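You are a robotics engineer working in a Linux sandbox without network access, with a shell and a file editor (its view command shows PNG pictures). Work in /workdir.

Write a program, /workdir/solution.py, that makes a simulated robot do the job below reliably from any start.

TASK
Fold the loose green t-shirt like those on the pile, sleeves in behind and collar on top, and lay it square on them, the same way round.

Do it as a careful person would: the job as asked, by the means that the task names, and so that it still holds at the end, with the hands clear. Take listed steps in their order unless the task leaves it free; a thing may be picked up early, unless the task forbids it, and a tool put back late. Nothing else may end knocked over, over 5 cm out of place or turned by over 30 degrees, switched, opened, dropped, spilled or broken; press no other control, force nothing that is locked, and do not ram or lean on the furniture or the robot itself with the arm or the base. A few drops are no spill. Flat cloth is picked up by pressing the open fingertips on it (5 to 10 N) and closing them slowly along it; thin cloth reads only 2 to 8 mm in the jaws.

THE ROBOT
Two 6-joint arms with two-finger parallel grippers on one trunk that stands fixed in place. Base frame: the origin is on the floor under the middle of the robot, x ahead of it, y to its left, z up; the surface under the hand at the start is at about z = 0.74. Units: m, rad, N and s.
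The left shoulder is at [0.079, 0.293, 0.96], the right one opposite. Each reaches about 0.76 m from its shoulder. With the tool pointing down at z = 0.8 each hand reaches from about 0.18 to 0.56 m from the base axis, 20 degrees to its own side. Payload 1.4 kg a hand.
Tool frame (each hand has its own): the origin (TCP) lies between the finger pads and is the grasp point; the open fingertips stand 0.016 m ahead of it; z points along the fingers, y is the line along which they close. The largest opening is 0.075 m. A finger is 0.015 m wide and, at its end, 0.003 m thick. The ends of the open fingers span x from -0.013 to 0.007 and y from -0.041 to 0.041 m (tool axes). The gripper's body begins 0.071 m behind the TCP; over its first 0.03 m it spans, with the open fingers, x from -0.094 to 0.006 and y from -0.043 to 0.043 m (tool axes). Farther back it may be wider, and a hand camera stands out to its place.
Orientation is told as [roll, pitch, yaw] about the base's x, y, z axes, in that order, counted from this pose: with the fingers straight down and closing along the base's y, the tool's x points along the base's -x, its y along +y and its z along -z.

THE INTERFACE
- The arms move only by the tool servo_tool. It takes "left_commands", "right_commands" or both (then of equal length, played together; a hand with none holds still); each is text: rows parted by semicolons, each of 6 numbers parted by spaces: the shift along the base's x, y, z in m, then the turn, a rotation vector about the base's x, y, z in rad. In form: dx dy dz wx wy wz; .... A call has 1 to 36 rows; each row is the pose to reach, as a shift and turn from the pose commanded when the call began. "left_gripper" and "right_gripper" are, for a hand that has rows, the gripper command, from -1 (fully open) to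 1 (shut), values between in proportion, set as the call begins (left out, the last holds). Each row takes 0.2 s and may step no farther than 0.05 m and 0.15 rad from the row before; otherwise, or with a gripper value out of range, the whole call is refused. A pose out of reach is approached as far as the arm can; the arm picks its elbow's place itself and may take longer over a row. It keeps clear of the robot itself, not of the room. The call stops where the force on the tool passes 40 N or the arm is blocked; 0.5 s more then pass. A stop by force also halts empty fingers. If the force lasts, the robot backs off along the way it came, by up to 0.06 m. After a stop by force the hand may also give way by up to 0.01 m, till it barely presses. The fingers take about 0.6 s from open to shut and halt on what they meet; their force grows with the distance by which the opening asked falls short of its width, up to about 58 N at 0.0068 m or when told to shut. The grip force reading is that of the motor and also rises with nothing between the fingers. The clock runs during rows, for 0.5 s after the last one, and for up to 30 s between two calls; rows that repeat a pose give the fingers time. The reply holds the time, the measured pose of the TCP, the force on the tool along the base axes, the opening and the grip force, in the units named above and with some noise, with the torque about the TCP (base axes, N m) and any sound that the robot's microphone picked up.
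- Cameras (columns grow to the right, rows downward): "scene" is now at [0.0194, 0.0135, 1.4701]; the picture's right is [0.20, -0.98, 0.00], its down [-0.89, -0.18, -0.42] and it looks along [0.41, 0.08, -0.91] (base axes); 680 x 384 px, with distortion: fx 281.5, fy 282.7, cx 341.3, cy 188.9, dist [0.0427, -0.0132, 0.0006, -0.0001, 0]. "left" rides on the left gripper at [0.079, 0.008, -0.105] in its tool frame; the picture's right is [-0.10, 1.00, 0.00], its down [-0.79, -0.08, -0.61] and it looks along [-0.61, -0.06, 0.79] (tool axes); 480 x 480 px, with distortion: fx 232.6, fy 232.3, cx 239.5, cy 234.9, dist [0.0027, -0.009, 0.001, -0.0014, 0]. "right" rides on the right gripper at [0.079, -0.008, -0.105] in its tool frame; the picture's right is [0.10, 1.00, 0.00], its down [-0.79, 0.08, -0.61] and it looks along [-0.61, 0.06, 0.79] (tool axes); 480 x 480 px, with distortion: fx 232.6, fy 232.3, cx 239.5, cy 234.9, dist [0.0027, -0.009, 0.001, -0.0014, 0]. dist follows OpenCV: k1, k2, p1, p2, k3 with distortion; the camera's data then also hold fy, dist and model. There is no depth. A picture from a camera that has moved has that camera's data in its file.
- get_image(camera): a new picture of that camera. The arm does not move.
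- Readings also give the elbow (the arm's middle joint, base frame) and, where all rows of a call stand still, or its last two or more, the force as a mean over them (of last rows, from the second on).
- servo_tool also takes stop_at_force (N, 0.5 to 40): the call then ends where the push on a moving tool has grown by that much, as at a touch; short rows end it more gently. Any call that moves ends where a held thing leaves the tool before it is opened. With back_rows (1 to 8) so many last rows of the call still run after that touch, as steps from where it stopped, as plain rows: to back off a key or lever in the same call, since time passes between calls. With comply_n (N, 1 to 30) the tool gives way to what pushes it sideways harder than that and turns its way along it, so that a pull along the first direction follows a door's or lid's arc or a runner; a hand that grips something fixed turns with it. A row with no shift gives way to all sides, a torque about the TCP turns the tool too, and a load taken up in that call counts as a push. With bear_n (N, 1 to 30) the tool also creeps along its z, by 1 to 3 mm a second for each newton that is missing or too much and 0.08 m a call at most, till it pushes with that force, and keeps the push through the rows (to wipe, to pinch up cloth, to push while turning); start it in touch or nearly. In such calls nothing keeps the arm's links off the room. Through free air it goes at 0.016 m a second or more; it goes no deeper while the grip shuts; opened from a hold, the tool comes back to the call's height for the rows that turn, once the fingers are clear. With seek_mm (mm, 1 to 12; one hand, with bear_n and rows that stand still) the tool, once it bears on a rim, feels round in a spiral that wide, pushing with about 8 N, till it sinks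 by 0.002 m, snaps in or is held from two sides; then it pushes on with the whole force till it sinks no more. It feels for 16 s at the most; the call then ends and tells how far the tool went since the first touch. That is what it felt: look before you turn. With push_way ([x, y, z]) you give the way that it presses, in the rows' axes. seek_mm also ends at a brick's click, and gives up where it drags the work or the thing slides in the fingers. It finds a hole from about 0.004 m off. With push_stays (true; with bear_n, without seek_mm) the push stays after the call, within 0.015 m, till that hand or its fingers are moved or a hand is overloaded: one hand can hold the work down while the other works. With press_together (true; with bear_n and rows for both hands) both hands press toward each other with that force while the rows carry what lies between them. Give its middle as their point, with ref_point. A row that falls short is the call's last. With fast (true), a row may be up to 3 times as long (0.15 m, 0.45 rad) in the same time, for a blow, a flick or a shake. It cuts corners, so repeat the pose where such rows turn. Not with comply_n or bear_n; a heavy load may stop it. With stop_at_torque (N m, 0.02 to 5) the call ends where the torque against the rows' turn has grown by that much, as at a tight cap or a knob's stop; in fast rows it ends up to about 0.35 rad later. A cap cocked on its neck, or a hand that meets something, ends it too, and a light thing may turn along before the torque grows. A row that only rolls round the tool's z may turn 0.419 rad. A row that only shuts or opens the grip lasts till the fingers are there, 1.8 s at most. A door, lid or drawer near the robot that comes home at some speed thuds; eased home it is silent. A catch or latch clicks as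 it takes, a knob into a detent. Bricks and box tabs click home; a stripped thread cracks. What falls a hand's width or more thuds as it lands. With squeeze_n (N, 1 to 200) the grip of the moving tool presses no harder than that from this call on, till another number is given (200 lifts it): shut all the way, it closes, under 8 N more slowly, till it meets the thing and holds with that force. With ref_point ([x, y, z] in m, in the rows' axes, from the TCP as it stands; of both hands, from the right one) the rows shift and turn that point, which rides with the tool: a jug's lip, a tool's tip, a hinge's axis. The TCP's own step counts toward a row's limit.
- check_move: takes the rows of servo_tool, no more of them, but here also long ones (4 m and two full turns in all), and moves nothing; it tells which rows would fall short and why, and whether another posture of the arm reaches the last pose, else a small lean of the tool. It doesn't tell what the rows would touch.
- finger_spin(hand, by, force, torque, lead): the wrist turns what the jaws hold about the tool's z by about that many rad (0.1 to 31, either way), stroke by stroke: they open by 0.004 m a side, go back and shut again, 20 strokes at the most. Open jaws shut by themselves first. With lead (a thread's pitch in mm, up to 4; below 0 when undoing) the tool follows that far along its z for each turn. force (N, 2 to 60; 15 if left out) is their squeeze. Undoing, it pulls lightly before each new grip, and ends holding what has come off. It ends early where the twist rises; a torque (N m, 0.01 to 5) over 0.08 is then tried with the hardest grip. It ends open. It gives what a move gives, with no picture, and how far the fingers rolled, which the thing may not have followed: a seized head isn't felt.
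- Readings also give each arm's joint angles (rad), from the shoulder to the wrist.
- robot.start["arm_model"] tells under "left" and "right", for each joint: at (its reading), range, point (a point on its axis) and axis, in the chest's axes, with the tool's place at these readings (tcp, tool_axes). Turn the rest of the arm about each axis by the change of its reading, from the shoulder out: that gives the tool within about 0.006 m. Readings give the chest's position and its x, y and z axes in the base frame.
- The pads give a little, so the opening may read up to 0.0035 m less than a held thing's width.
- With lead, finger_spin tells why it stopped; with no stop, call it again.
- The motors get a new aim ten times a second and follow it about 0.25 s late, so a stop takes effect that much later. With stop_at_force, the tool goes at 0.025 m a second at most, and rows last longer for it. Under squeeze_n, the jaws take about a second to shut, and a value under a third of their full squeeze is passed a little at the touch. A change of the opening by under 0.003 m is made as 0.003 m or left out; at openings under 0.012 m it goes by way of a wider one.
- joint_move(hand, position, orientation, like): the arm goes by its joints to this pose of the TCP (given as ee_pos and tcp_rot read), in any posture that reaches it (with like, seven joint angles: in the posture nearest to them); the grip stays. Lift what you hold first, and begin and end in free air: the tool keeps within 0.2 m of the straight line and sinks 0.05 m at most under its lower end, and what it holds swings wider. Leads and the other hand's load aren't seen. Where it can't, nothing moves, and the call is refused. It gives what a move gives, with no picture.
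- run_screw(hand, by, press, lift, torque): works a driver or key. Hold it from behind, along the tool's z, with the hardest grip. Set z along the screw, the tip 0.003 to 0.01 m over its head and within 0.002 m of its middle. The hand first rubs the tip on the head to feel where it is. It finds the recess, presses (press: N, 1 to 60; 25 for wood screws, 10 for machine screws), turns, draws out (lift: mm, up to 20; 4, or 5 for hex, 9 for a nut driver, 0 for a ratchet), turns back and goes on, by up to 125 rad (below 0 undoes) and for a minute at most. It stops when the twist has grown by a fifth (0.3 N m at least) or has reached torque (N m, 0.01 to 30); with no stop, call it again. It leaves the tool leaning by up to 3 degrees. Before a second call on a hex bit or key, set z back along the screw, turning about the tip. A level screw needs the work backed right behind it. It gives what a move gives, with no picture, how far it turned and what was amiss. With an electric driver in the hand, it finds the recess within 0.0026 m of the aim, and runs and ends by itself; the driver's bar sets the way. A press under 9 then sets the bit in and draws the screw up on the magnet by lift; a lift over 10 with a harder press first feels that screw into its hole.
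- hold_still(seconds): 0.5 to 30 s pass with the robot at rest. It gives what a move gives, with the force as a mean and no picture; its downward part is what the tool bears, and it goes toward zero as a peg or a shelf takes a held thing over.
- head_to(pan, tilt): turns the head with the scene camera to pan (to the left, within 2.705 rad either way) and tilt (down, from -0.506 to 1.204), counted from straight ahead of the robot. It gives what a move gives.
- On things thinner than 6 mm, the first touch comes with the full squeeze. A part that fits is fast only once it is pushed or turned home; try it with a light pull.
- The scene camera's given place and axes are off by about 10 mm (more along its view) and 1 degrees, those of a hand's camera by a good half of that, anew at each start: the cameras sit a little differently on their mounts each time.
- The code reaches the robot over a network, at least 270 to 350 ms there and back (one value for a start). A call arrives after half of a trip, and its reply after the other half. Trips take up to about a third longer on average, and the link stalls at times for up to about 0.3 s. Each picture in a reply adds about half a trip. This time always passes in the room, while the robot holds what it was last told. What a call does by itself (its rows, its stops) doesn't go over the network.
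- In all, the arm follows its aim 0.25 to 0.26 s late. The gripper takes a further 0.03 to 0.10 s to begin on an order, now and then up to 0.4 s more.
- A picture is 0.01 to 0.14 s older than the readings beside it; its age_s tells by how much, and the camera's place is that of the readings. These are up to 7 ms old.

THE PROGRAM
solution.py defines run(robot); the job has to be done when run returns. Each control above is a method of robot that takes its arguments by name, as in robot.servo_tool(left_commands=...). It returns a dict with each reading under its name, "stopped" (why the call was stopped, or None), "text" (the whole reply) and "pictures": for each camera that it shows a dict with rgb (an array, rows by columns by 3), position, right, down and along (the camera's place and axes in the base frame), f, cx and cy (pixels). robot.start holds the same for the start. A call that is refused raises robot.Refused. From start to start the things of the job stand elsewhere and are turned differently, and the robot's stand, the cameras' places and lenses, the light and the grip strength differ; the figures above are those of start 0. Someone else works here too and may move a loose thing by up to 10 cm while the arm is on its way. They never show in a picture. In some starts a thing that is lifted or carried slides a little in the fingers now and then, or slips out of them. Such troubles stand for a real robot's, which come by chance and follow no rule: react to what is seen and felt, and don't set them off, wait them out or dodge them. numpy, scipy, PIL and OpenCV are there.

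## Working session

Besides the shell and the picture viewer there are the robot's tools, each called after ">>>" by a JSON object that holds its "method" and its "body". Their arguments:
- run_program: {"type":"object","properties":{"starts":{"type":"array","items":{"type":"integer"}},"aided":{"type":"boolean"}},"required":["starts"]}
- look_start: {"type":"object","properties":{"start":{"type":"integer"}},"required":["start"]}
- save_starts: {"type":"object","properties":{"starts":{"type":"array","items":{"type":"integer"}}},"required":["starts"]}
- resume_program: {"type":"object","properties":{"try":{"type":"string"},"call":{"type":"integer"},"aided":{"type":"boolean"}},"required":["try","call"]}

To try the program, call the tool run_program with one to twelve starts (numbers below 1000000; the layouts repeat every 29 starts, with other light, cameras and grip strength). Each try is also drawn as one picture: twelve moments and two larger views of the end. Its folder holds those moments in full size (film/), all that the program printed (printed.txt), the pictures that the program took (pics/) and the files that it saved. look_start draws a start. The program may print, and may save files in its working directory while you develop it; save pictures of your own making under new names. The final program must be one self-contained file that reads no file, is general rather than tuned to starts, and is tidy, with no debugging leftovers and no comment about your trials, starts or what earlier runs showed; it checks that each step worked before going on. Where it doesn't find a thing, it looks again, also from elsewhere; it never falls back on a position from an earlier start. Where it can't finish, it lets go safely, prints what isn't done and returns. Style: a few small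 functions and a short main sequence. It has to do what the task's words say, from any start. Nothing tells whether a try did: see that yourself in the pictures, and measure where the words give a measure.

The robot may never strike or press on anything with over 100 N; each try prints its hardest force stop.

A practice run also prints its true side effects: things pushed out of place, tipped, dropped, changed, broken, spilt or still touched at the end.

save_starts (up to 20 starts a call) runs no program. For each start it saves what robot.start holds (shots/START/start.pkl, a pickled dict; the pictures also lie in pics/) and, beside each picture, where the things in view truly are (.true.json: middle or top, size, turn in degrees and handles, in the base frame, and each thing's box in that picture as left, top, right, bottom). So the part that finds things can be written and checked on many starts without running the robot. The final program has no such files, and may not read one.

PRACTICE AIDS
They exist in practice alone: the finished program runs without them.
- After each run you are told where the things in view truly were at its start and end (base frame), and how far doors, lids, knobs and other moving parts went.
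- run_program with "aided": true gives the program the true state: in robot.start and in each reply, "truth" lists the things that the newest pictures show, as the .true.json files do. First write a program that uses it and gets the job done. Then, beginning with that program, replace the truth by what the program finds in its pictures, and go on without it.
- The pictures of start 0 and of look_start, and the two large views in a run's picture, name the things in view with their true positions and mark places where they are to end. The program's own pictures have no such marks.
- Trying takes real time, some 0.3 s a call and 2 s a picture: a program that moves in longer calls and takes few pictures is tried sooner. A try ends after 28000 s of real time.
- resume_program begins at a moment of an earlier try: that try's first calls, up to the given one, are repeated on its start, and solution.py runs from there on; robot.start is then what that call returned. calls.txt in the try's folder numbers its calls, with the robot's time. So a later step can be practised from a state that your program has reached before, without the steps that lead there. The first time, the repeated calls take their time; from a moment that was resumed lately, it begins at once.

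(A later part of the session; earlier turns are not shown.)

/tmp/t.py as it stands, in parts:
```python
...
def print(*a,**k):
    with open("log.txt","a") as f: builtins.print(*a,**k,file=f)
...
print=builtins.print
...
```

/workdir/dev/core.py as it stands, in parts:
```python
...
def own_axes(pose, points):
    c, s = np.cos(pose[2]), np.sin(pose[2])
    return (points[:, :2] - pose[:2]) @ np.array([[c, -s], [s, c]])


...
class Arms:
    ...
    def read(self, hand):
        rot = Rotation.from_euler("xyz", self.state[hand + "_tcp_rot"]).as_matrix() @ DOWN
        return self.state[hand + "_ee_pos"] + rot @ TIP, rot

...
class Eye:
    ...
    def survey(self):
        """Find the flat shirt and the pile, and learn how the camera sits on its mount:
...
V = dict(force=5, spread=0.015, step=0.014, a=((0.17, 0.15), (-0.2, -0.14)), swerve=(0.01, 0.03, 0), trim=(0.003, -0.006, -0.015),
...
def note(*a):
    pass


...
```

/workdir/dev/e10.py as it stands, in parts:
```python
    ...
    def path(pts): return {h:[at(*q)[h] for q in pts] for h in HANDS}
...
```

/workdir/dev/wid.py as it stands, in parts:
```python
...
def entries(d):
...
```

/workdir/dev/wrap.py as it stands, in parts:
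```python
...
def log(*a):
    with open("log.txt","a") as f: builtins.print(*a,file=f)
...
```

```bash
cd /workdir; sed -n 420,670p dev/core.py
```

```text
def calibrate(arms, shirt, pile):
    """Learn each wrist's offsets from three looks at the flat shirt."""
    found = {hand: [] for hand in HANDS}
    for x, sideways, yaws in ((0.45, (0.29, 0.01), (-1.2, -1.0)), (0.3, (0.2, -0.2), (-0.4, 0.4)), (0.45, (0.01, -0.27), (1.2, 1.4))):
        arms.move([{hand: (np.array([x, shirt[1] + y, 0.92]), tool(yaw)) for hand, y, yaw in zip(HANDS, sideways, yaws)}], hold=1)
        for hand in HANDS:
            picture = arms.robot.get_image(camera=hand)["pictures"][hand]
            offsets = wrist_offsets(hand, arms.read(hand), picture, shirt, pile)
            note(hand, None if offsets is None else np.degrees(offsets).round(1))
            if offsets is not None:
                found[hand].append(offsets)
    for hand, offsets in found.items():
        if offsets:
            arms.model[hand] = Arm(hand, np.median(offsets, 0))


def hover(arms, eye, shape, pose, hands_at, gap):
    """Bring the hands over their places on the cloth; returns the pose that the cloth has then."""
    settled = False
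    for _ in range(4):
        above = [{hand: (np.r_[tip[:2], z], rot) for hand, (tip, rot) in hands_at(pose).items()} for z in (0.83, 0.775)]
        arms.move(above, gap=gap, costs=LEVEL if gap > 0 else FREE)
        if settled or not eye.moved(shape, pose):
            return pose
        arms.withdraw()
        before, pose = pose, eye.find(shape, pose)
        settled = np.linalg.norm(pose[:2] - before[:2]) < 0.005
    raise Trouble("the shirt does not stay in its place")


V = dict(force=5, spread=0.015, step=0.014, a=((0.17, 0.15), (-0.2, -0.14)), swerve=(0.01, 0.03, 0), trim=(0.003, -0.006, -0.015),
         b=((0.155, 0.008), (-0.19, -0.012)), bgap=0.074, stop=False, spread2=0.005, end=0.004, end1=-0.02, need=0.002,
         h1=(0.096, 0.095), h2=(0.094, 0.092), grip=0.062, leans=(0.7, -0.25), taut=0.008, slack=-0.005, toe=0.1, u0=0.1, u1=-0.097,
         top=(0.2, 0.17), inw=(0.165, 0.15), pull=0.006, wgap=PINCH, slant=0.4, curve=3.0, c=0.12)


def note(*a):
    pass


def snap(arms, *cameras):
    pass


def inspect(arms, pile, full=True):
    pass


def slide(arms, eye, shape, pose, goal, places, gap, spread, swerve=(0, 0, 0)):
    """Turn and shift the shirt on the table under the fingertips, which draw apart to keep it taut.
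    places: (u, v) of each hand. Halfway, the shirt is off the straight way by swerve."""
    apart = unit(np.subtract(*places))

    def hands_at(pose, spread=0.0, heights=dict.fromkeys(HANDS, shape.z - 0.003)):
        return {hand: (spot(pose, *(place + SIDE[hand] * spread * apart), heights[hand]), tool(pose[2]))
                for hand, place in zip(HANDS, places)}
    pose = hover(arms, eye, shape, pose, hands_at, gap)
    arms.press(hands_at(pose), V["force"])
    heights = {hand: tip[2] for hand, (tip, _) in arms.here().items()}
    path = [hands_at(pose + k * (goal - pose) + np.sin(np.pi * k) * np.array(swerve), spread * np.sqrt(k), heights)
            for k in np.linspace(0, 1, 13)]
    travel = sum(max(np.linalg.norm(a[hand][0] - b[hand][0]) for hand in HANDS) for a, b in zip(path, path[1:]))
    arms.move(path[1:], step=max(travel / 28, V['step']), costs=LEVEL if gap else FREE, **bearing(V["force"]))


def turn_shirt(arms, eye, shirt, pile):
    """Turn the flat shirt's collar to the left, where each arm has one end of a side's fold line in reach."""
    goal = np.array([0.47, np.clip(PILE.at(pile)[:, 1].max() + 0.33, 0.14, 0.18), 1.52])
    for _ in range(3):
        swerve = np.multiply(V['swerve'], goal[2] - shirt[2])
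        slide(arms, eye, FLAT, shirt, goal, V["a"], 0.0, V["spread"], swerve)
        arms.withdraw()
        shirt = eye.find(FLAT, goal, swing=0.9)
        if np.all(abs(shirt - goal) < [0.04, 0.05, 0.2]):
            return shirt
    raise Trouble("the shirt does not slide on the table")


def pinch(arms, grips, thickness):
    """Gather the cloth under each hand into a ridge, till every layer is between the fingers."""
    for attempt in range(3):
        if attempt:
            arms.move([{hand: (tip + 0.035 * UP, rot) for hand, (tip, rot) in grips.items()}], gap=0.074, costs=LEVEL)
        arms.press(grips, 8)
        arms.stay(grips, gap=-1, **bearing(8))
        grips = {hand: grip for hand, grip in grips.items() if arms.state[hand + "_finger_gap"] < thickness}
        if not grips:
            return
    if any(arms.state[hand + "_finger_gap"] < thickness / 2 for hand in grips):
        raise Trouble("the fingers could not pinch the cloth")


def fold_side(arms, eye, shape, pose, side, line, end):
    """Lift the shirt by a fold line till that side hangs, and lay it down again so that the side goes under.
    The hands end by this much inward of where they pinched."""
    def hands_at(pose, inward=0.0, z=0.0, pull=0.0):
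        return {hand: (spot(pose, u - WAIST + SIDE[hand] * pull, side * (v - inward), TABLE + z), tool(pose[2]))
                for hand, u, v, inward, z in zip(HANDS, (0.435, 0.03), line, np.broadcast_to(inward, 2), np.broadcast_to(z, 2))}
    pose = hover(arms, eye, shape, pose, hands_at, PINCH)
    pinch(arms, hands_at(pose), V['need'])
    lift = [(0.03, 0.032), (0.08, 0.115), (V['inw'], V['top'])]
    lay = [(np.subtract(V['inw'], 0.025), (0.14, 0.125)), (0.09 + end, 0.07), (0.04 + end, 0.022), (end, 0.014)]
    arms.move([hands_at(pose, *point, V['pull']) for point in lift], step=0.03, hold=1)
    arms.move([hands_at(pose, *point, V['pull']) for point in lay], step=0.02)
    arms.stay(gap=0.025)
    arms.withdraw()


def carrying(pose, u, z, taut=0.0, toe=0.0, tilt=0.0):
    """The hands on the cross fold of a packet. They lean away from each other to leave room,
    and may tilt together about the fold, which does not twist it."""
    about = turn(tilt * np.array([np.sin(pose[2]), -np.cos(pose[2]), 0]))
    return {hand: (spot(pose, u, SIDE[hand] * (V['grip'] + taut), z), about @ tool(pose[2] - np.pi / 2, lean + SIDE[hand] * toe))
            for hand, lean in zip(HANDS, V['leans'])}


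def shortfall(arms, places, gap=0.025):
    return -sum(np.minimum(arms.model[hand].room(*place, gap), 0).sum() for hand, place in places.items())


def easiest(arms, *where):
    """The carrying hands, tilted as far as their reach calls for."""
    tilt = min(np.arange(-0.3, 1.21, 0.1), key=lambda t: 0.02 * abs(t) + shortfall(arms, carrying(*where, t)))
    return carrying(*where, tilt)


def landing(arms, pile):
    """The path that lays the hanging packet on the pile, from the far edge toward the near one."""
    start, end = V['u0'], V['u1']
    pile = pushed(pile, np.array(V['trim']))
    descent = [(start, 0.26), (start, 0.22), (start - 0.02, 0.19), (start - 0.06, 0.145), (start - 0.105, 0.1), (end + 0.03, 0.05), (end, 0.035), (end, 0.022)]
    ease = [0, 0, 0, 0, 0.3, 0.8, 1, 1]
    return [easiest(arms, pile, u, PILE_TOP + z, V['slack'] + k * (V['taut'] - V['slack']), (1 - k) * V['toe']) for (u, z), k in zip(descent, ease)]


def steered(pile, goal):
    """The push toward a goal that the pile will follow: how far it goes along its own u and v, and its turn."""
    du, dv = own_axes(np.r_[pile[:2], (pile[2] + goal[2]) / 2], goal[None])[0]
    return np.clip([du, dv, goal[2] - pile[2]], *np.outer([-1, 1], [V['slant'], 1, V['curve']]) * abs(dv))


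def pushed(pile, push):
    return np.r_[spot(pile + [0, 0, push[2] / 2], *push[:2], 0)[:2], pile[2] + push[2]]


def push_pile(arms, eye, pile, goal):
    """Push the pile sideways by its lowest shirt, with both fingertips of the right hand; returns its new pose."""
    push = steered(pile, goal)
    way = np.sign(push[1])
    u = np.clip((V['c'] ** 2 * push[2] - way * 0.11 * push[0]) / push[1], -0.05, 0.05)    # in line with the table's drag
    side = PILE.points[PILE.points[:, 1] * way < -0.09]
    near, far = np.interp([u - 0.037, u + 0.037], *side[np.argsort(side[:, 0])].T)
    v, slant = (near + far) / 2 + way * 0.003, (far - near) / 0.074

    def at(k, clear, z, facing):
        pose = pushed(pile, k * push)
        rot = tool(pose[2] + slant + facing * np.pi / 2, facing * way * 0.2)
        return {"right": (spot(pose, u, v - way * (clear + 0.003 * (1 + way * facing)), TABLE + z), rot)}
    facing = min((-way, way), key=lambda f: sum(shortfall(arms, at(k, 0.03, 0.011, f), 0.074) for k in (0, 1)).round(3))
    note("push", pile.round(3), push.round(3), "to", pushed(pile, push).round(3), "u", round(u, 3), facing)
    arms.move([at(0, 0.03, z, facing) for z in (0.16, 0.04)], gap=0.074, costs=LEVEL)
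    arms.move([at(0, 0.03, 0.011, facing)] + [at(k, 0, 0.011, facing) for k in np.linspace(0, 1, 5)], step=0.012, costs=LEVEL)
    arms.move([at(1, 0.03, z, facing) for z in (0.015, 0.16)], costs=LEVEL)
    arms.withdraw(wide=True)
    return eye.find(PILE, pushed(pile, push))


def strain(arms, pile):
    return max(shortfall(arms, places) for places in landing(arms, pile))


def within_reach(arms, pile):
    """The pile's pose if both arms reach over all of it, else the nearest such pose to which it can be pushed."""
    if strain(arms, pile) < 0.02:
        return pile
    best = np.clip(pile, [0.34, -1, -0.15], [0.42, 1, 0.1])
    poses = [pushed(pile, steered(pile, best + [0, y, 0])) for y in np.arange(0.05, max(-0.24 - pile[1], 0.06), 0.02)]
    return min(poses, key=lambda pose: strain(arms, pose) + 0.1 * pose[1])


def bring_in_reach(arms, eye, pile):
    for _ in range(4):
        goal = within_reach(arms, pile)
        if goal is pile:
            return pile
        pile = push_pile(arms, eye, pile, goal)
    raise Trouble("the pile is out of reach")


def put_back(arms, eye, pile, home):
    """Push the pile back to where it stood, but not so close to the robot that the top shirt touches it."""
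    home = home + [max(PLATE[0] - 0.002 - PILE.at(home)[:, 0].min(), 0), 0, 0]
    for _ in range(2):
        if steered(pile, home)[1] < -0.02:
            pile = push_pile(arms, eye, pile, home)
    return pile


def fold_onto_pile(arms, eye, pose, pile):
    """Pick the strip up by its waist, so that it hangs doubled, and lay it on the pile; returns the pile's pose."""
    def hands_at(pose):
        return carrying(pose, 0, TABLE + 0.005)
    eye.robot.head_to(pan=-0.35, tilt=1.15)
    eye.look()
    pose = hover(arms, eye, STRIP, pose, hands_at, V['wgap'])
    path = landing(arms, pile)
    pinch(arms, hands_at(pose), 0.0045)
    arms.move([easiest(arms, pose, 0, 0.78, -0.012, 0)], costs=HOLDING)
    arms.move([easiest(arms, pose, 0, 1.045, V['slack'], V['toe']), path[0]], step=0.04, hold=1, costs=HOLDING)
    eye.look()
    arms.move(path[1:], step=0.02, hold=1, costs=HOLDING)
    arms.stay(gap=0.025)
    return pile


def fold_and_stack(arms, eye):
    arms.withdraw(wide=True)
    shirt, pile = eye.survey()
    calibrate(arms, shirt, pile)
    shirt = turn_shirt(arms, eye, shirt, pile)
    fold_side(arms, eye, FLAT, shirt, 1, V['h1'], V['end1'])
    shirt = eye.find(HALF_DONE, shirt)
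    fold_side(arms, eye, HALF_DONE, shirt, -1, V['h2'], V['end'])
    shirt = eye.find(STRIP, shirt)

    # With the collar ahead again, the arms stand side by side for the cross fold.
    goal = np.array([0.45, np.clip(PILE.at(within_reach(arms, pile))[:, 1].max() + 0.23, 0.02, 0.07), 0.45])
    slide(arms, eye, STRIP, shirt, goal, V["b"], V['bgap'], V['spread2'])
    arms.withdraw(wide=True)
    shirt, home = eye.find(STRIP, goal), eye.find(PILE, pile, fresh=False)
    if V['stop']: return
    pile = bring_in_reach(arms, eye, home)
    pile = fold_onto_pile(arms, eye, shirt, pile)
    arms.withdraw(wide=True)
    eye.look()
    pile = put_back(arms, eye, pile, home)
    inspect(arms, pile)


def run(robot):
    arms, eye = Arms(robot), Eye(robot)
    try:
        fold_and_stack(arms, eye)
    except (Trouble, robot.Refused) as trouble:
        print(f"The shirt is not folded on the pile: {trouble}.")
```

```bash
cd /workdir; ls runs | tail -14; grep -A3 -E "VAR|HANG" runs/036_start93/log.txt | head -40; cat dev/end.py
```

```text
034_start93
035_start93
036_start29
036_start37
036_start40
036_start41
036_start42
036_start43
036_start47
036_start49
036_start50
036_start54
036_start55
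036_start93
VAR {}
11 servo calibrate t=18.3  | l n20 [0.448 0.322 0.92 ] e[-2 -1  0] w[0 0 0] F[-0.9, 0.0, 0.0] gap 0.075 | r n20 [0.451 0.04  0.92 ] e[ 1 -1  0] w[0 0 0] F[1.6, 1.2, 0.8] gap 0.075
12 get_iH calibrate t=None 
   truth {'centre': [0.486, 0.037, 0.742], 'top_z': 0.748, 'own_corners': [[0.193, 0.158, 0.742], [0.272, -0.198, 0.743], [0.669, -0.203, 0.743], [0.55, 0.332, 0.743]], 'lies_open': 1.0, 'neck': [0.704, 0.086, 0.742]}
--
HANG ('t0',) [np.float64(0.4596493902292679), np.float64(0.07087915015586949), np.float64(0.5048168545335102)]
61 get_i rec t=None 
   truth {'centre': [0.464, 0.078, 0.917], 'top_z': 1.037, 'own_corners': [[0.425, 0.137, 0.788], [0.489, 0.031, 0.799], [0.461, 0.107, 0.842], [0.462, 0.061, 0.87]], 'lies_open': 0.1, 'neck': [0.474, 0.107, 0.8]}
HANG ('t1',) [np.float64(0.4596493902292679), np.float64(0.07087915015586949), np.float64(0.5048168545335102)]
62 get_i rec t=None 
   truth {'centre': [0.461, 0.077, 0.917], 'top_z': 1.037, 'own_corners': [[0.419, 0.134, 0.788], [0.484, 0.029, 0.798], [0.456, 0.105, 0.842], [0.459, 0.06, 0.87]], 'lies_open': 0.1, 'neck': [0.469, 0.104, 0.8]}
63 hold_  t=143.7 
HANG ('t5',) [np.float64(0.4596493902292679), np.float64(0.07087915015586949), np.float64(0.5048168545335102)]
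64 get_i rec t=None 
   truth {'centre': [0.462, 0.077, 0.918], 'top_z': 1.038, 'own_corners': [[0.42, 0.134, 0.788], [0.485, 0.029, 0.799], [0.457, 0.104, 0.843], [0.459, 0.059, 0.871]], 'lies_open': 0.1, 'neck': [0.47, 0.104, 0.801]}
65 servo  t=146.5  | l n7 [0.432 0.121 1.022] e[-2  2 -1] w[1 0 0] F[1.6, -0.6, 0.5] gap 0.0066 | r n7 [0.497 0.013 1.011] e[-2 -1  3] w[0 0 0] F[0.4, 0.7, 0.9] gap 0.0062
HANG (-0.005, 0.3) [np.float64(0.4596493902292679), np.float64(0.07087915015586949), np.float64(0.5048168545335102)]
66 get_i rec t=None 
   truth {'centre': [0.46, 0.075, 0.924], 'top_z': 1.042, 'own_corners': [[0.426, 0.111, 0.787], [0.48, 0.063, 0.812], [0.465, 0.09, 0.85], [0.451, 0.05, 0.877]], 'lies_open': 0.09, 'neck': [0.488, 0.106, 0.809]}
67 servo  t=149.4  | l n7 [0.435 0.119 1.022] e[1 0 0] w[0 0 0] F[1.8, -1.1, -0.8] gap 0.0066 | r n7 [0.501 0.016 1.009] e[0 1 0] w[0 0 0] F[0.6, -0.7, 0.4] gap 0.0062
HANG (-0.005, 0.5) [np.float64(0.4596493902292679), np.float64(0.07087915015586949), np.float64(0.5048168545335102)]
68 get_i rec t=None 
   truth {'centre': [0.459, 0.074, 0.924], 'top_z': 1.043, 'own_corners': [[0.425, 0.095, 0.788], [0.464, 0.074, 0.814], [0.453, 0.075, 0.852], [0.443, 0.045, 0.881]], 'lies_open': 0.08, 'neck': [0.467, 0.098, 0.811]}
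69 servo  t=151.5  | l n4 [0.442 0.102 1.021] e[-1  0 -1] w[0 0 0] F[-1.5, 0.6, -1.3] gap 0.0066 | r n4 [0.49  0.032 1.008] e[-1  0 -1] w[1 0 0] F[4.0, 0.3, 0.0] gap 0.0062
HANG (-0.025, 0.5) [np.float64(0.4596493902292679), np.float64(0.07087915015586949), np.float64(0.5048168545335102)]
70 get_i rec t=None 
   truth {'centre': [0.456, 0.073, 0.923], 'top_z': 1.041, 'own_corners': [[0.425, 0.089, 0.787], [0.453, 0.072, 0.811], [0.445, 0.068, 0.849], [0.438, 0.041, 0.877]], 'lies_open': 0.07, 'neck': [0.458, 0.087, 0.807]}
71 servo  t=154.7  | l n9 [0.435 0.118 1.025] e[ 1 -1  3] w[0 0 0] F[-1.7, 1.0, -1.7] gap 0.0066 | r n9 [0.496 0.011 1.003] e[ 1  0 -1] w[0 0 0] F[1.5, 1.0, -1.2] gap 0.0062
HANG (-0.005, 0.1) [np.float64(0.4596493902292679), np.float64(0.07087915015586949), np.float64(0.5048168545335102)]
72 get_i rec t=None 
   truth {'centre': [0.463, 0.077, 0.92], 'top_z': 1.041, 'own_corners': [[0.417, 0.141, 0.792], [0.485, 0.034, 0.801], [0.456, 0.096, 0.841], [0.457, 0.063, 0.872]], 'lies_open': 0.1, 'neck': [0.469, 0.104, 0.803]}
73 servo  t=157.7  | l n8 [0.432 0.12  1.021] e[-1  0 -2] w[ 1  0 -1] F[0.3, -0.1, 1.7] gap 0.0066 | r n8 [0.495 0.009 1.005] e[0 0 2] w[ 0 -1  1] F[-0.1, -0.1, -1.4] gap 0.0062
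HANG (-0.005, 0.1, 0.35) [np.float64(0.4596493902292679), np.float64(0.07087915015586949), np.float64(0.5048168545335102)]
74 get_i rec t=None 
   truth {'centre': [0.461, 0.075, 0.919], 'top_z': 1.036, 'own_corners': [[0.403, 0.136, 0.787], [0.492, 0.025, 0.804], [0.466, 0.091, 0.841], [0.463, 0.064, 0.868]], 'lies_open': 0.1, 'neck': [0.474, 0.1, 0.802]}
75 servo  t=161.2  | l n11 [0.434 0.12  1.022] e[1 0 1] w[0 0 1] F[-1.8, 0.3, -1.4] gap 0.0066 | r n11 [0.496 0.013 1.008] e[-1  0  2] w[-1  1 -1] F[-0.7, -0.1, 0.2] gap 0.0059
HANG (-0.005, 0.1, -0.35) [np.float64(0.4596493902292679), np.float64(0.07087915015586949), np.float64(0.5048168545335102)]
76 get_i rec t=None 
   truth {'centre': [0.461, 0.077, 0.921], 'top_z': 1.04, 'own_corners': [[0.422, 0.149, 0.79], [0.481, 0.04, 0.805], [0.457, 0.09, 0.843], [0.45, 0.063, 0.869]], 'lies_open': 0.09, 'neck': [0.472, 0.098, 0.803]}
77 servo  t=164.8  | l n11 [0.43 0.12 1.02] e[-1  0 -3] w[ 0  1 -1] F[1.0, -1.4, 0.0] gap 0.0066 | r n11 [0.5   0.013 0.992] e[-1  0 -5] w[0 0 1] F[2.6, 1.4, 0.2] gap 0.0055
"""end.py run starts: final head view (mount calibrated) in the true pile's axes, with measures"""
import sys,glob,ast; sys.path.insert(0,'/workdir/dev')
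from fin import *
import wid
def calibrated(f,e):
    p=loadpic(f); A=np.array([p['right'],p['down'],p['along']]).T
    p['position']=p['position']+A@e.mount[:3]; B=A@core.turn(e.mount[3:]); p['right'],p['down'],p['along']=B.T; return p
def view(p,pile,z,N,half):
    g=half-(np.arange(N)+.5)*2*half/N; U,V=np.meshgrid(g,g,indexing='ij')
    P=core.spot(pile,U,V,z).reshape(-1,3); A=np.array([p['right'],p['down'],p['along']]); C=(P-p['position'])@A.T
    K=np.array([[p['f'],0,p['cx']],[0,p['fy'],p['cy']],[0,0,1]]); px=cv2.projectPoints(C,np.zeros(3),np.zeros(3),K,np.array(p['dist'],float))[0].reshape(N,N,2).astype(np.float32)
    return cv2.remap(p['rgb'],px[...,0],px[...,1],cv2.INTER_CUBIC)
def true_pile(d,s):
    t=[l for l in open(d+'/log.txt') if l.startswith('   pile')]
    if not t: return vt.truth(int(s)%29)[1]
    p=np.array(ast.literal_eval(t[-1][8:]),float); p[2]=np.radians(p[2]); return p
if __name__=='__main__':
  run=int(sys.argv[1]); tiles=[]; N=320
  for s in sys.argv[2:]:
    d=f'/workdir/runs/{run:03d}_start{s}'; pile=true_pile(d,s); t=last_truth(d); e,E=wid.eye_of(d)
    o=lambda p:np.r_[core.own_axes(pile,np.array([p]))[0],p[2]-0.781]*1000
    f=lambda p:'(%4.0f %4.0f %3.0f)'%tuple(o(p))
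    im=view(calibrated(sorted(glob.glob(d+'/pics/*_scene.png'))[-1],e),pile,0.80,N,0.18); c=mask(im)[:,0]; uv=(N/2-c[:,::-1]-0.5)*360/N
    w=lambda u:(lambda q:'%4.0f/%4.0f'%(q.max(),q.min()) if len(q) else '   -    ')(uv[abs(uv[:,0]-u)<12,1])
    print(f'{s:>3} c',f(t['centre']),'top',round((t['top_z']-.781)*1000),'neck',f(t['neck']),'hem',f(t['own_corners'][0]),f(t['own_corners'][1]),'slv %3.0f'%(o(t['own_corners'][3])-o(t['own_corners'][2]))[1],'| v@-80',w(-80),'@0',w(0),'@75',w(75),'far %3.0f'%uv[:,0].max())
    im=G(im); k=N/0.36; cv2.rectangle(im,(int(N/2-0.1075*k),int(N/2-0.122*k)),(int(N/2+0.1075*k),int(N/2+0.122*k)),(255,0,0),1)
    cv2.putText(im,s,(5,N-5),0,0.6,(255,0,0),2); tiles.append(im)
  while len(tiles)%4: tiles.append(tiles[0]*0)
  cv2.imwrite('/workdir/dev/m.png',np.vstack([np.hstack(tiles[i:i+4]) for i in range(0,len(tiles),4)])[:,:,::-1])
```

```bash
cd /workdir; cat > dev/hang.py <<'E'
import sys,re,ast,numpy as np
sys.path.insert(0,'/workdir/dev'); import core
run=int(sys.argv[1])
for s in sys.argv[2:]:
    L=open(f'/workdir/runs/{run:03d}_start{s}/log.txt').read().split('\n')
    out=[];last=None;var=''
    for i,l in enumerate(L):
        if l.startswith('VAR'): var=l
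        if l.startswith('   truth'): 
            t=ast.literal_eval(l[9:]); 
            if not out and not any(x.startswith('HANG') for x in L[:i]): last=t
        if l.startswith('HANG'):
            pose=np.array([float(x) for x in re.findall(r'float64\(([^)]*)\)',l)])
            tt=[x for x in L[i:i+4] if x.startswith('   truth')]
            if not tt: out.append('   ?   '); continue
            t=ast.literal_eval(tt[0][9:]); c=core.own_axes(pose,np.array(t['own_corners']))*1000
            out.append('%3.0f/%3.0f'%(c[2,1]-c[3,1],c[0,1]-c[1,1]))
    if out:
        c=core.own_axes(pose,np.array(last['own_corners']))*1000
        print(s,var,'table %3.0f/%3.0f'%(c[2,1]-c[3,1],c[0,1]-c[1,1])); print('   ',' '.join(out))
    else: print(s,var,'none')
E
echo "     t0      t1      t5    toe.3   toe.5  sl+.5   base    tw+     tw-    til.9  til-.3  taut   base"; python3 dev/hang.py 36 93 29 43 37 49 54 40 41 55 42 50 47
```

```text
     t0      t1      t5    toe.3   toe.5  sl+.5   base    tw+     tw-    til.9  til-.3  taut   base
93 VAR {} table  75/ 49
     41/124  41/123  40/123  28/ 68  21/ 37  20/ 28  29/127  22/140  20/124  22/131  22/157  -7/207  -3/171
29 VAR {} table  84/ 80
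     18/101  18/101  18/100  17/ 45  12/ 28  10/ 27   8/100   8/111   2/ 96  -2/106   1/122 -33/189 -12/136
43 VAR {} table  91/ 93
     50/103  50/104  50/104  39/ 64  40/ 42  39/ 32  36/109  33/117  36/ 98  32/111  32/113 -18/188 -12/127
37 VAR {'grip': 0.076} table  85/ 77
     38/110  38/110  38/110  39/ 83  39/ 72  35/ 55  29/111  24/120  25/111  13/120  17/126 -30/186 -20/143
49 VAR {'grip': 0.076} table  91/ 58
     44/120  44/120  45/120  46/102  44/ 88  41/ 80  32/129  32/134  27/126  18/133  25/147 -15/202  -7/159
54 VAR {'grip': 0.076} table 107/ 63
     51/103  51/103  51/103  46/ 81  43/ 78  37/ 60  41/106  35/116  33/102  21/110  19/109   9/141  10/116
40 VAR {'h1': (0.083, 0.095), 'h2': (0.082, 0.092)} table  28/ 62
      8/106   7/106   7/106  -0/ 89  -5/ 72  -2/ 66   6/104   6/105   5/110   6/118   4/114   3/145   5/121
41 VAR {'h1': (0.083, 0.095), 'h2': (0.082, 0.092)} table  60/ 68
     24/117  24/117  24/117  21/ 82  16/ 59  11/ 40  16/118  14/127  12/122   4/131  -2/145 -52/195 -22/154
55 VAR {'h1': (0.083, 0.095), 'h2': (0.082, 0.092)} table -16/ 59
    -13/125 -12/124 -12/123 -11/ 75  -8/ 57  -3/ 58  -8/128 -16/136 -11/121 -12/133 -14/139 -40/201 -16/152
42 VAR {'h1': (0.087, 0.087), 'h2': (0.085, 0.085)} none
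50 VAR {'h1': (0.087, 0.087), 'h2': (0.085, 0.085)} none
47 VAR {'h1': (0.087, 0.087), 'h2': (0.085, 0.085)} table  86/ 43
     61/ 92  61/ 92  61/ 92  51/ 59  37/ 36  27/ 28  52/ 99  51/107  38/100  43/104  30/116  26/174  18/133
```

```bash
cd /workdir; python3 dev/end.py 33 29 93 40 42 47 55 37 54 50 43 49 41; cat dev/wid.py; python3 dev/wid.py 36 93 29 43 40 41 55 42 50 47; grep -E "pinch" runs/036_start42/log.txt | tail -12 | cut -c1-260; cat shots/0/pics/*scene*.true.json | head -c 1500
```

```text
 29 c (   5    1  15) top 38 neck ( 119   20   2) hem ( 121   34   1) (  70  -24  22) slv -18 | v@-80  116/-103 @0  119/-106 @75  133/-106 far 124
 93 c (  -5   -3  15) top 42 neck ( 122   10  -2) hem (  85   77  11) (  76  -56  21) slv -32 | v@-80  122/-105 @0  124/-107 @75  133/-118 far 125
 40 c (  -6   -6  13) top 41 neck ( 115    8   2) hem (  80   79   5) (  90  -79   9) slv  -8 | v@-80  120/-106 @0  124/-114 @75  134/-121 far 121
 42 c (  -2   -9  15) top 43 neck ( 115    3   2) hem (  79   56  27) ( 113  -87   4) slv  25 | v@-80  116/-105 @0  121/-127 @75  114/-137 far 119
 47 c (  -1   -5  15) top 39 neck ( 119    0   0) hem (  79   38  19) (  92  -34  11) slv  -1 | v@-80  125/-107 @0  129/-109 @75  131/-102 far 121
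 55 c (  -8  -12  14) top 36 neck ( 106  -18   3) hem (  95   34  13) (  89  -53  21) slv -33 | v@-80  120/-109 @0  123/-115 @75  124/-120 far 114
 37 c (  -4  -10  14) top 38 neck ( 116  -15   2) hem ( 101   58   9) ( 100 -100   9) slv   0 | v@-80  125/-111 @0  129/-123 @75  133/-137 far 123
 54 c (  -1   -8  15) top 38 neck ( 122  -15  -2) hem (  90   39  24) (  84  -23  18) slv -43 | v@-80  113/-111 @0  116/-111 @75  113/-106 far 115
 50 c (  -2   -5  16) top 39 neck ( 121   -4  -1) hem (  73   49  11) (  70  -49  18) slv -26 | v@-80  113/-109 @0  115/-120 @75  114/-115 far 119
 43 c (  -8   -2  14) top 42 neck ( 110    4   2) hem (  96   85   3) (  72  -36  23) slv   8 | v@-80  119/-113 @0  122/-115 @75  119/-115 far 110
 49 c (  -9  -10  13) top 41 neck ( 110  -10   2) hem ( 100   47   8) (  86  -93  11) slv  23 | v@-80  112/-113 @0  115/-128 @75  116/-114 far 106
 41 c (  -8   -1  14) top 38 neck ( 113    4   2) hem (  89   81   8) (  94  -58   7) slv  -5 | v@-80  105/-100 @0  118/-111 @75  116/-118 far 110
"""wid.py run starts: measured edges (left/right v) of the cloth after every step, in the fitted pose's axes"""
import sys,re,ast,glob,numpy as np; sys.path.insert(0,'/workdir/dev'); import core,vt
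from rect import loadpic
def entries(d):
    L=open(d+'/log.txt').read().split('\n'); F=sorted(f for f in glob.glob(d+'/pics/*_scene.png') if not f.endswith('000_scene.png')); k=0; out=[]
    for i,l in enumerate(L):
        m=re.match(r'\d+ (\w+) (\S*)',l)
        if m and m[1]=="get_i":
            j=i+1; t=None; fits=[]
            while j<len(L) and L[j].startswith('   '):
                if L[j].startswith('   truth'): t=ast.literal_eval(L[j][9:])
                f=re.match(r"   fit \['(\w+)'\] \[\s*(\S+)\s+(\S+)\s*\] (\S+) seen (\S+)",L[j])
                if f: fits.append((f[1],np.array([float(f[2]),float(f[3]),np.radians(float(f[4]))]),float(f[5])))
                j+=1
            out.append(dict(file=F[k] if k<len(F) else None,where=m[2],truth=t,fits=fits,prev=L[i-1])); k+=1
    return out
def eye_of(d):
    E=entries(d); e=core.Eye(vt.Fake([x['file'] for x in E[:5]])); e.survey(); return e,E
if __name__=='__main__':
  for s in sys.argv[2:]:
    d=f'/workdir/runs/{int(sys.argv[1]):03d}_start{s}'; e,E=eye_of(d)
    for x in E[5:]:
        if not x['fits'] or x['fits'][0][0] not in('STRIP',) or 'moved' in x['where']: continue
        name,p,seen=x['fits'][0]; pic=loadpic(x['file']); P=core.own_axes(p,e.edges(0.747,(pic,core.green_edges(pic))))
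        P=P[(abs(P[:,1])<0.17)&(abs(P[:,0])<0.3)]; row=''
        for u in (-0.22,-0.12,0,0.1,0.18):
            q=P[abs(P[:,0]-u)<0.01,1]; a,b=(np.median(q[q>0]) if (q>0).any() else np.nan),(np.median(q[q<0]) if (q<0).any() else np.nan)
            row+='| %3.0f %4.0f =%3.0f '%(a*1000,b*1000,(a-b)*1000)
        t=x['truth']; o=lambda q:'%4.0f'%(core.own_axes(p,np.array([q]))[0,1]*1000); c=t['own_corners']
        print(f'{s:>3} {np.degrees(p[2]):3.0f} {seen:4}',row,'neck',o(t['neck']),'hem',o(c[0]),o(c[1]),'slv',o(c[3]),o(c[2]),'top %2.0f'%((t['top_z']-.74)*1000))
 93  83 0.98 |  92  -91 =183 |  93  -89 =182 |  93  -98 =191 |  96  -97 =193 | 102  -99 =201  neck   10 hem   32  -19 slv  -40   41 top 24
 93  29 0.99 |  92  -91 =183 |  92  -90 =182 |  92  -95 =187 |  96  -95 =191 |  99 -100 =199  neck    9 hem   33  -16 slv  -37   38 top 23
 29  83 0.98 |  96  -97 =193 |  94  -91 =185 |  94  -95 =188 |  99  -99 =198 | 103 -102 =205  neck    8 hem   38  -36 slv  -39   45 top 25
 29  30 0.99 |  97  -98 =195 |  95  -93 =188 |  94  -94 =187 |  96  -97 =193 | 101 -100 =201  neck    5 hem   39  -40 slv  -41   43 top 24
 43  84 0.94 |  95  -99 =194 | 100  -98 =198 |  95  -97 =192 |  97  -98 =195 |  99  -96 =195  neck   10 hem   39  -48 slv  -50   42 top 24
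 43  29 0.98 |  98 -102 =199 |  96  -97 =193 |  94  -93 =187 |  96  -96 =192 |  98  -97 =195  neck    9 hem   43  -49 slv  -49   42 top 24
 40  84 0.99 |  94  -96 =190 |  93  -90 =184 |  91  -86 =178 |  87  -89 =176 |  88  -89 =177  neck    2 hem   41  -21 slv   23   52 top 26
 40  30 0.95 |  94  -94 =189 |  91  -90 =180 |  91  -82 =173 |  88  -85 =173 |  86  -88 =174  neck   -0 hem   41  -20 slv   25   53 top 22
 41  83  1.0 |  96  -99 =195 |  94  -91 =185 |  92  -93 =186 |  92  -90 =182 |  93  -91 =184  neck    2 hem   30  -34 slv    1   61 top 25
 41  29  1.0 |  95  -96 =192 |  92  -91 =183 |  91  -91 =183 |  91  -89 =180 |  93  -92 =185  neck   -1 hem   30  -39 slv   -2   58 top 23
 55  89 0.72 |  81  -94 =175 |  90  -92 =182 |  77  -95 =172 |  74  -92 =166 |  80  -96 =176  neck  -15 hem   35  -23 slv   66   50 top 35
 55  30 0.71 |  90  -93 =183 |  88  -91 =179 |  78  -93 =171 |  73  -96 =169 |  73 -100 =174  neck  -27 hem   34  -25 slv   60   44 top 29
 42  86 0.73 |  85  -89 =173 |  83  -89 =172 |  68  -95 =164 |  65  -97 =162 |  67 -102 =169  neck  -14 hem   19   -3 slv  -37   37 top 30
 42  24 0.62 |  90  -85 =175 |  94  -77 =171 |  93  -69 =163 |  98  -64 =162 | 102  -66 =168  neck   26 hem   23   -3 slv   -2   71 top 26
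 50  86 0.57 |  64  -94 =158 |  64  -96 =160 |  67  -98 =166 |  49  -87 =136 |  74  -99 =173  neck  -23 hem  -11  -12 slv   30   42 top 30
 50  29 0.55 |  61  -98 =159 |  63  -95 =159 |  67  -95 =162 |  67 -100 =166 |  69 -101 =170  neck  -31 hem  -13  -15 slv   25   38 top 26
 50  30 0.61 |  96 -136 =231 |  97  -63 =160 |  99  -65 =163 |  97  -69 =166 |  98  -72 =170  neck   -2 hem   22   19 slv   55   68 top 26
 47  82 0.69 |  88  -85 =173 |  89  -82 =171 |  92  -78 =170 |  94  -78 =171 | 102  -72 =174  neck   13 hem   25  -14 slv   -2   81 top 26
 47  30 0.71 |  89  -89 =178 |  91  -81 =171 |  92  -75 =167 |  94  -76 =169 |  97  -76 =173  neck    7 hem   24  -19 slv   -3   83 top 23
58 servo pinch/press/stay t=132.1  | l n6 [0.438 0.099 0.759] e[  3  -5 -13] w[-1 -1 -1] F[-1.7, 1.3, 8.4] gap 0.0649 | r n6 [ 0.5   -0.016  0.741] e[ -1   0 -14] w[0 0 0] F[0.3, -0.7, 7.1] gap 0.0643
59 servo pinch/stay t=137.9  | l n1 [0.444 0.095 0.759] e[ 5 -3 -1] w[-1 -2  0] F[-1.9, 1.8, 9.9] gap 0.008 | r n1 [ 0.497 -0.011  0.74 ] e[-3  5 -1] w[2 1 0] F[1.6, -0.9, 11.4] gap 0.0022
60 servo pinch t=139.4  | r n3 [ 0.505 -0.024  0.762] e[  4  -7 -15] w[-2 -1  0] F[-1.7, -0.2, -1.1] gap 0.0741
61 servo pinch/press t=140.8  | r n3 [ 0.502 -0.017  0.757] e[ 0 -1  3] w[-1 -1  0] F[2.7, -0.1, -0.4] gap 0.0741
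62 servo pinch/press/stay t=142.9  | r n6 [ 0.501 -0.016  0.741] e[ -1   1 -17] w[0 0 0] F[-2.1, -0.7, 4.5] gap 0.0741
63 servo pinch/press/stay t=144.1  | r n2 [ 0.5   -0.015  0.74 ] e[-1  1 -1] w[0 0 0] F[-2.7, -2.5, 7.5] gap 0.0741
64 servo pinch/stay t=145.9  | r n1 [ 0.499 -0.013  0.74 ] e[-1  2  0] w[1 0 0] F[1.2, -1.6, 9.4] gap 0.0017
65 servo pinch t=147.3  | r n3 [ 0.501 -0.019  0.765] e[  0  -2 -12] w[-1  0  0] F[1.2, 0.6, -1.4] gap 0.074
66 servo pinch/press t=148.7  | r n3 [ 0.503 -0.016  0.758] e[2 0 4] w[ 0 -1  0] F[-3.9, -2.5, 0.4] gap 0.074
67 servo pinch/press/stay t=150.8  | r n6 [ 0.503 -0.016  0.74 ] e[  0   0 -18] w[0 0 0] F[-1.9, -1.4, 4.6] gap 0.0738
68 servo pinch/press/stay t=152.0  | r n2 [ 0.502 -0.016  0.739] e[ 0  0 -1] w[0 0 0] F[-5.4, -3.3, 9.1] gap 0.0738
69 servo pinch/stay t=153.4  | r n1 [ 0.504 -0.015  0.74 ] e[1 1 0] w[0 0 0] F[-2.8, -3.9, 6.9] gap 0.0
{"time_s": 0.0, "things": [{"name": "green t-shirt", "centre": [0.451, 0.04, 0.742], "corners": [[0.201, -0.155, 0.743], [0.591, -0.227, 0.743], [0.564, 0.321, 0.743], [0.183, 0.209, 0.742]], "top_z": 0.748, "own_corners": [[0.183, 0.209, 0.742], [0.201, -0.155, 0.743], [0.591, -0.227, 0.743], [0.564, 0.321, 0.743]], "lies_open": 1.0, "neck": [0.675, 0.052, 0.742], "box": [278, 98, 442, 256]}, {"name": "folded green t-shirt", "centre": [0.274, -0.411, 0.771], "size": [0.215, 0.244, 0.021], "yaw": -86.0, "tilt": 0, "foot_top_z": [0.761, 0.781], "box": [477, 200, 573, 285]}, {"name": "folded green t-shirt", "centre": [0.268, -0.406, 0.75], "size": [0.215, 0.244, 0.021], "yaw": -88.0, "tilt": 0, "foot_top_z": [0.74, 0.761], "box": [473, 204, 490, 275]}]}
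```

```bash
cd /workdir; cat > dev/half.py <<'E'
import sys,numpy as np; sys.path.insert(0,'/workdir/dev'); import core,wid
for s in sys.argv[2:]:
    d=f'/workdir/runs/{int(sys.argv[1]):03d}_start{s}'
    for x in wid.entries(d)[5:]:
        if not x['fits'] or x['fits'][0][0] not in('STRIP','HALF_DONE'): continue
        name,p,seen=x['fits'][0]; t=x['truth']; o=lambda q:'(%4.0f %4.0f %2.0f)'%(*core.own_axes(p,np.array([q]))[0]*1000,(q[2]-.74)*1000); c=t['own_corners']
        print(f'{s:>3} {name:9} {np.degrees(p[2]):3.0f} {seen:4}','neck',o(t['neck']),'hem',o(c[0]),o(c[1]),'slv',o(c[3]),o(c[2]),'top %2.0f'%((t['top_z']-.74)*1000))
E
python3 dev/half.py 36 93 29 43 40 41 55 42 50 47
```

```text
 93 HALF_DONE  82 0.99 neck ( 234   14  2) hem (-245   25  2) (-240 -181  3) slv ( 132  -48  4) ( 147 -262  2) top 24
 93 STRIP      83 0.98 neck ( 233   10  2) hem (-240   32  2) (-232  -19  1) slv ( 126  -40  7) ( 154   41  5) top 24
 93 STRIP      29 0.99 neck ( 234    9  2) hem (-244   33  2) (-234  -16  1) slv ( 125  -37  3) ( 153   38  5) top 23
 29 HALF_DONE  83 0.93 neck ( 231   20  2) hem (-246   25  2) (-242 -176  2) slv ( 130  -49  4) ( 144 -256  2) top 25
 29 STRIP      83 0.98 neck ( 230    8  2) hem (-244   38  2) (-240  -36  1) slv ( 130  -39  1) ( 152   45  6) top 25
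 29 STRIP      30 0.99 neck ( 231    5  2) hem (-248   39  2) (-239  -40  1) slv ( 130  -41  1) ( 153   43  5) top 24
 43 HALF_DONE  85 0.94 neck ( 234   15  2) hem (-245   30  2) (-238 -182  8) slv ( 137  -58  1) ( 143 -261  2) top 22
 43 STRIP      84 0.94 neck ( 231   10  2) hem (-242   39  2) (-235  -48  2) slv ( 128  -50  1) ( 143   42  5) top 24
 43 STRIP      29 0.98 neck ( 234    9  2) hem (-243   43  2) (-233  -49  2) slv ( 132  -49  1) ( 148   42  5) top 24
 40 HALF_DONE  83 0.97 neck ( 233   15  2) hem (-249   32  2) (-237 -183  2) slv ( 120  -54  1) ( 150 -260  2) top 21
 40 STRIP      84 0.99 neck ( 233    2  2) hem (-245   41  2) (-234  -21  1) slv ( 130   23 14) ( 153   52  6) top 26
 40 STRIP      30 0.95 neck ( 235   -0  2) hem (-247   41  2) (-237  -20  2) slv ( 133   25 11) ( 155   53  5) top 22
 41 HALF_DONE  83 0.85 neck ( 229   20  2) hem (-250   31  2) (-241 -181  2) slv ( 127  -62  1) ( 144 -257  2) top 24
 41 STRIP      83  1.0 neck ( 229    2  2) hem (-243   30  2) (-240  -34  1) slv ( 135    1 10) ( 149   61  6) top 25
 41 STRIP      29  1.0 neck ( 234   -1  2) hem (-242   30  2) (-238  -39  1) slv ( 139   -2 10) ( 155   58  5) top 23
 55 HALF_DONE  87 0.83 neck ( 232   -7  7) hem (-247   31  2) (-246 -180  2) slv ( 123  -79  1) ( 134 -274  2) top 25
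 55 STRIP      89 0.72 neck ( 229  -15  5) hem (-231   35  2) (-248  -23  2) slv ( 127   66  9) ( 137   50  9) top 35
 55 STRIP      30 0.71 neck ( 230  -27  6) hem (-234   34  2) (-253  -25  2) slv ( 132   60 11) ( 139   44  9) top 29
 42 HALF_DONE  84 0.78 neck ( 235    9  2) hem (-245    4  2) (-236 -188  2) slv ( 133  -68  1) ( 146 -264  2) top 21
 42 STRIP      86 0.73 neck ( 235  -14  2) hem (-238   19  2) (-238   -3  1) slv ( 140  -37 13) ( 150   37  6) top 30
 42 STRIP      24 0.62 neck ( 232   26  2) hem (-244   23  2) (-240   -3  2) slv ( 138   -2 12) ( 142   71  6) top 26
 50 HALF_DONE  86 0.68 neck ( 236   -5  2) hem (-245    9  3) (-241 -186  2) slv ( 130  -77  1) ( 136 -275  2) top 25
 50 STRIP      86 0.57 neck ( 231  -23  2) hem (-232  -11  1) (-245  -12  5) slv ( 138   30  9) ( 148   42  9) top 30
 50 STRIP      29 0.55 neck ( 227  -31  2) hem (-236  -13  1) (-248  -15  4) slv ( 134   25  8) ( 145   38  7) top 26
 50 STRIP      30 0.61 neck ( 230   -2  2) hem (-233   22  1) (-245   19  4) slv ( 137   55  8) ( 149   68  7) top 26
 47 HALF_DONE  85 0.85 neck ( 236    3  2) hem (-245   15  2) (-243 -183  3) slv ( 143  -81  1) ( 139 -270  2) top 22
 47 STRIP      82 0.69 neck ( 229   13  2) hem (-241   25  2) (-245  -14  2) slv ( 140   -2 13) ( 138   81  5) top 26
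 47 STRIP      30 0.71 neck ( 234    7  2) hem (-242   24  2) (-243  -19  2) slv ( 144   -3 10) ( 143   83  5) top 23
```

```bash
cd /workdir; ls runs/036_start93 runs/036_start93/film; ls runs/036_start93/pics | grep scene.png | tail -15; python3 - <<'E'
import glob,cv2,numpy as np
F=sorted(glob.glob('/workdir/runs/036_start43/pics/*_scene.png'))[-13:]
T=[]
for k in (0,3,4,6,7,9,10,11):
    im=cv2.imread(F[k])[60:330,190:490]; im=cv2.resize(im,None,fx=1.4,fy=1.4,interpolation=cv2.INTER_CUBIC); im=(255*(im/255.)**0.6).astype(np.uint8); cv2.putText(im,str(k),(5,20),0,0.7,(0,0,255),2); T.append(im)
cv2.imwrite('dev/m.png',np.vstack([np.hstack(T[:4]),np.hstack(T[4:])]))
E
```

```text
runs/036_start93:
calls.txt
film
film.png
log.txt
pics
printed.txt
solution.py

runs/036_start93/film:
00_0s.png
01_10s.png
02_18s.png
03_45s.png
04_60s.png
05_86s.png
06_103s.png
07_133s.png
08_144s.png
09_155s.png
10_165s.png
11_176s.png
057_scene.png
063_scene.png
073_scene.png
074_scene.png
076_scene.png
078_scene.png
080_scene.png
082_scene.png
084_scene.png
086_scene.png
088_scene.png
090_scene.png
092_scene.png
094_scene.png
096_scene.png
```

View /workdir/dev/m.png

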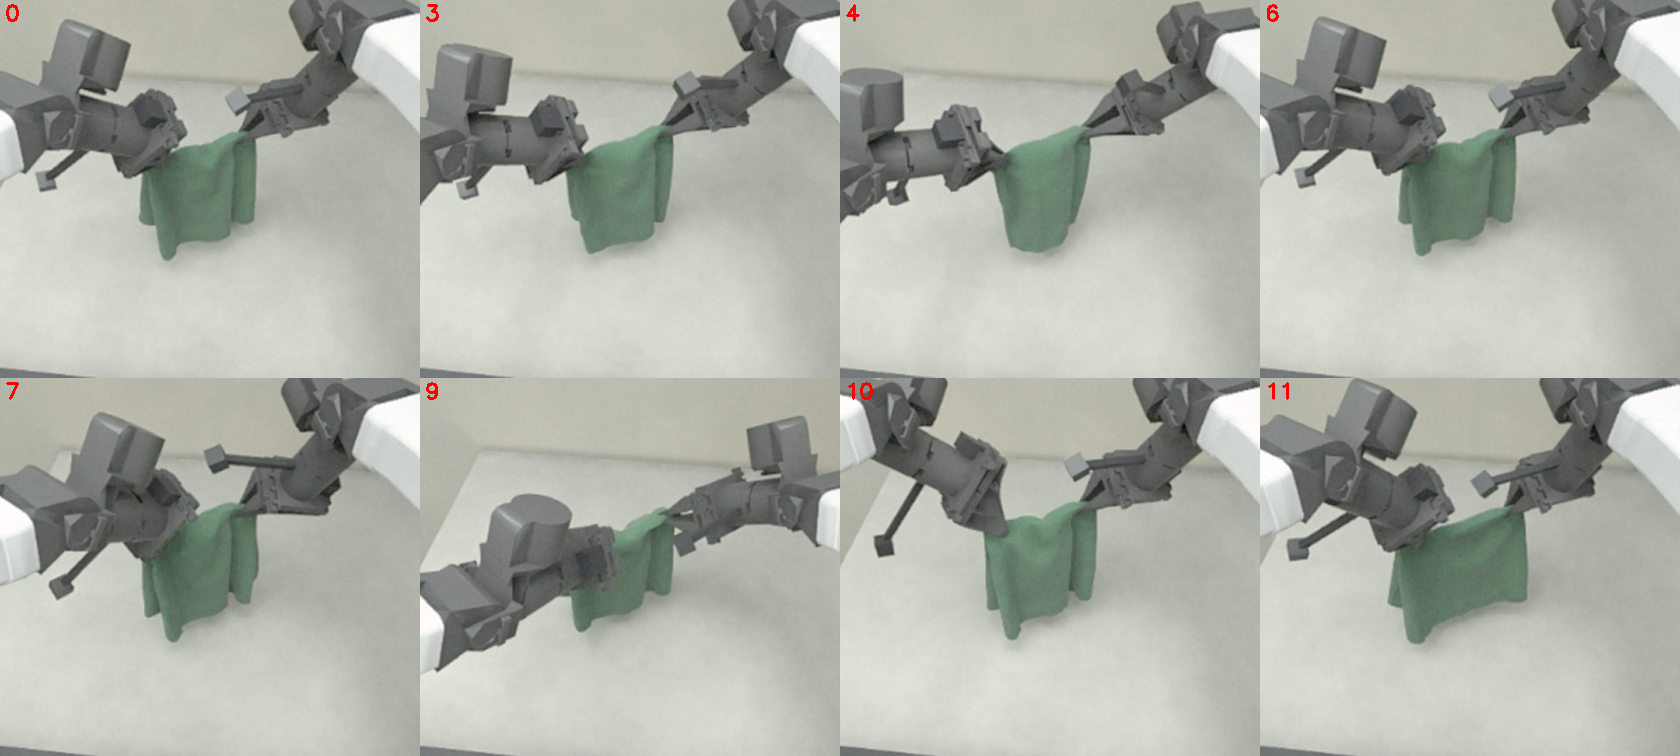

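```bash
cd /workdir; python3 - <<'E'
import re
s=open('dev/core.py').read()
s=s.replace("    ease = [0, 0, 0, 0, 0.3, 0.8, 1, 1]\n","    ease = V['ease']\n")
s=s.replace("slant=0.4, curve=3.0, c=0.12)","slant=0.4, curve=3.0, c=0.12, ease=[0, 0, 0, 0, 0.3, 0.8, 1, 1])")
s=s.replace("trim=(0.003, -0.006, -0.015)","trim=(0.004, -0.002, -0.015)")
s=s.replace("    shirt, pile = eye.survey()\n","    shirt, pile = eye.survey()\n    choose(shirt, pile)\n")
s=s.replace("def note(*a):","def choose(*a):\n    pass\n\n\ndef note(*a):")
open('dev/core.py','w').write(s)
key={(0.474, 0.034, -0.396): 93, (0.456, 0.054, -0.412): 37, (0.475, 0.066, -0.374): 40, (0.462, -0.05, -0.448): 42, (0.439, 0.039, -0.411): 29, (0.459, 0.136, -0.345): 49, (0.506, 0.157, -0.288): 41, (0.458, 0.127, -0.29): 50, (0.457, -0.071, -0.545): 43, (0.435, 0.076, -0.401): 54, (0.448, 0.1, -0.365): 55, (0.444, 0.045, -0.428): 47}
E
for s in 93 37 40 42 29 49 41 50 43 54 55 47; do echo -n "$s "; grep -m1 VAR runs/036_start$s/log.txt | tr '\n' ' '; grep "fit" runs/036_start$s/log.txt | sed -n '2,3p' | tr '\n' ' '; head -1 runs/036_start$s/log.txt; done
```

```text
93 VAR {}    fit ['FLAT'] [0.4729 0.0323] 12.6 seen 1.0    fit ['PILE'] [ 0.3652 -0.3969] 30.0 seen 1.0 start -1
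37 VAR {'grip': 0.076}    fit ['FLAT'] [0.4568 0.0551] -1.6 seen 1.0    fit ['PILE'] [ 0.3993 -0.4105] 29.8 seen 1.0 start -1
40 VAR {'h1': (0.083, 0.095), 'h2': (0.082, 0.092)}    fit ['FLAT'] [0.4741 0.0632] 5.2 seen 1.0    fit ['PILE'] [ 0.3285 -0.3755] 34.4 seen 1.0 start -1
42 VAR {'h1': (0.087, 0.087), 'h2': (0.085, 0.085)}    fit ['FLAT'] [ 0.4609 -0.0521] 12.2 seen 1.0    fit ['PILE'] [ 0.2926 -0.45  ] -0.9 seen 0.92 start -1
29 VAR {}    fit ['FLAT'] [0.4402 0.0401] 2.8 seen 1.0    fit ['PILE'] [ 0.2765 -0.41  ] 5.5 seen 0.77 start -1
49 VAR {'grip': 0.076}    fit ['FLAT'] [0.4576 0.1359] 8.9 seen 1.0    fit ['PILE'] [ 0.4708 -0.3433] -4.1 seen 1.0 start -1
41 VAR {'h1': (0.083, 0.095), 'h2': (0.082, 0.092)}    fit ['FLAT'] [0.5058 0.1586] 8.2 seen 1.0    fit ['PILE'] [ 0.4649 -0.2831] -16.4 seen 1.0 start -1
50 VAR {'h1': (0.087, 0.087), 'h2': (0.085, 0.085)}    fit ['FLAT'] [0.4601 0.1262] 11.0 seen 1.0    fit ['PILE'] [ 0.3119 -0.2892] 9.2 seen 1.0 start 48
43 VAR {}    fit ['FLAT'] [ 0.4559 -0.0714] 2.9 seen 1.0    fit ['PILE'] [ 0.3588 -0.5449] -11.1 seen 1.0 start -1
54 VAR {'grip': 0.076}    fit ['FLAT'] [0.435 0.075] 3.9 seen 1.0    fit ['PILE'] [ 0.3166 -0.4013] -5.0 seen 1.0 start -1
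55 VAR {'h1': (0.083, 0.095), 'h2': (0.082, 0.092)}    fit ['FLAT'] [0.4477 0.1005] 12.4 seen 0.98    fit ['PILE'] [ 0.3125 -0.362 ] 18.4 seen 1.0 start -1
47 VAR {'h1': (0.087, 0.087), 'h2': (0.085, 0.085)}    fit ['FLAT'] [0.4424 0.0444] 1.5 seen 1.0    fit ['PILE'] [ 0.2952 -0.4278] 22.2 seen 0.9 start -1
```

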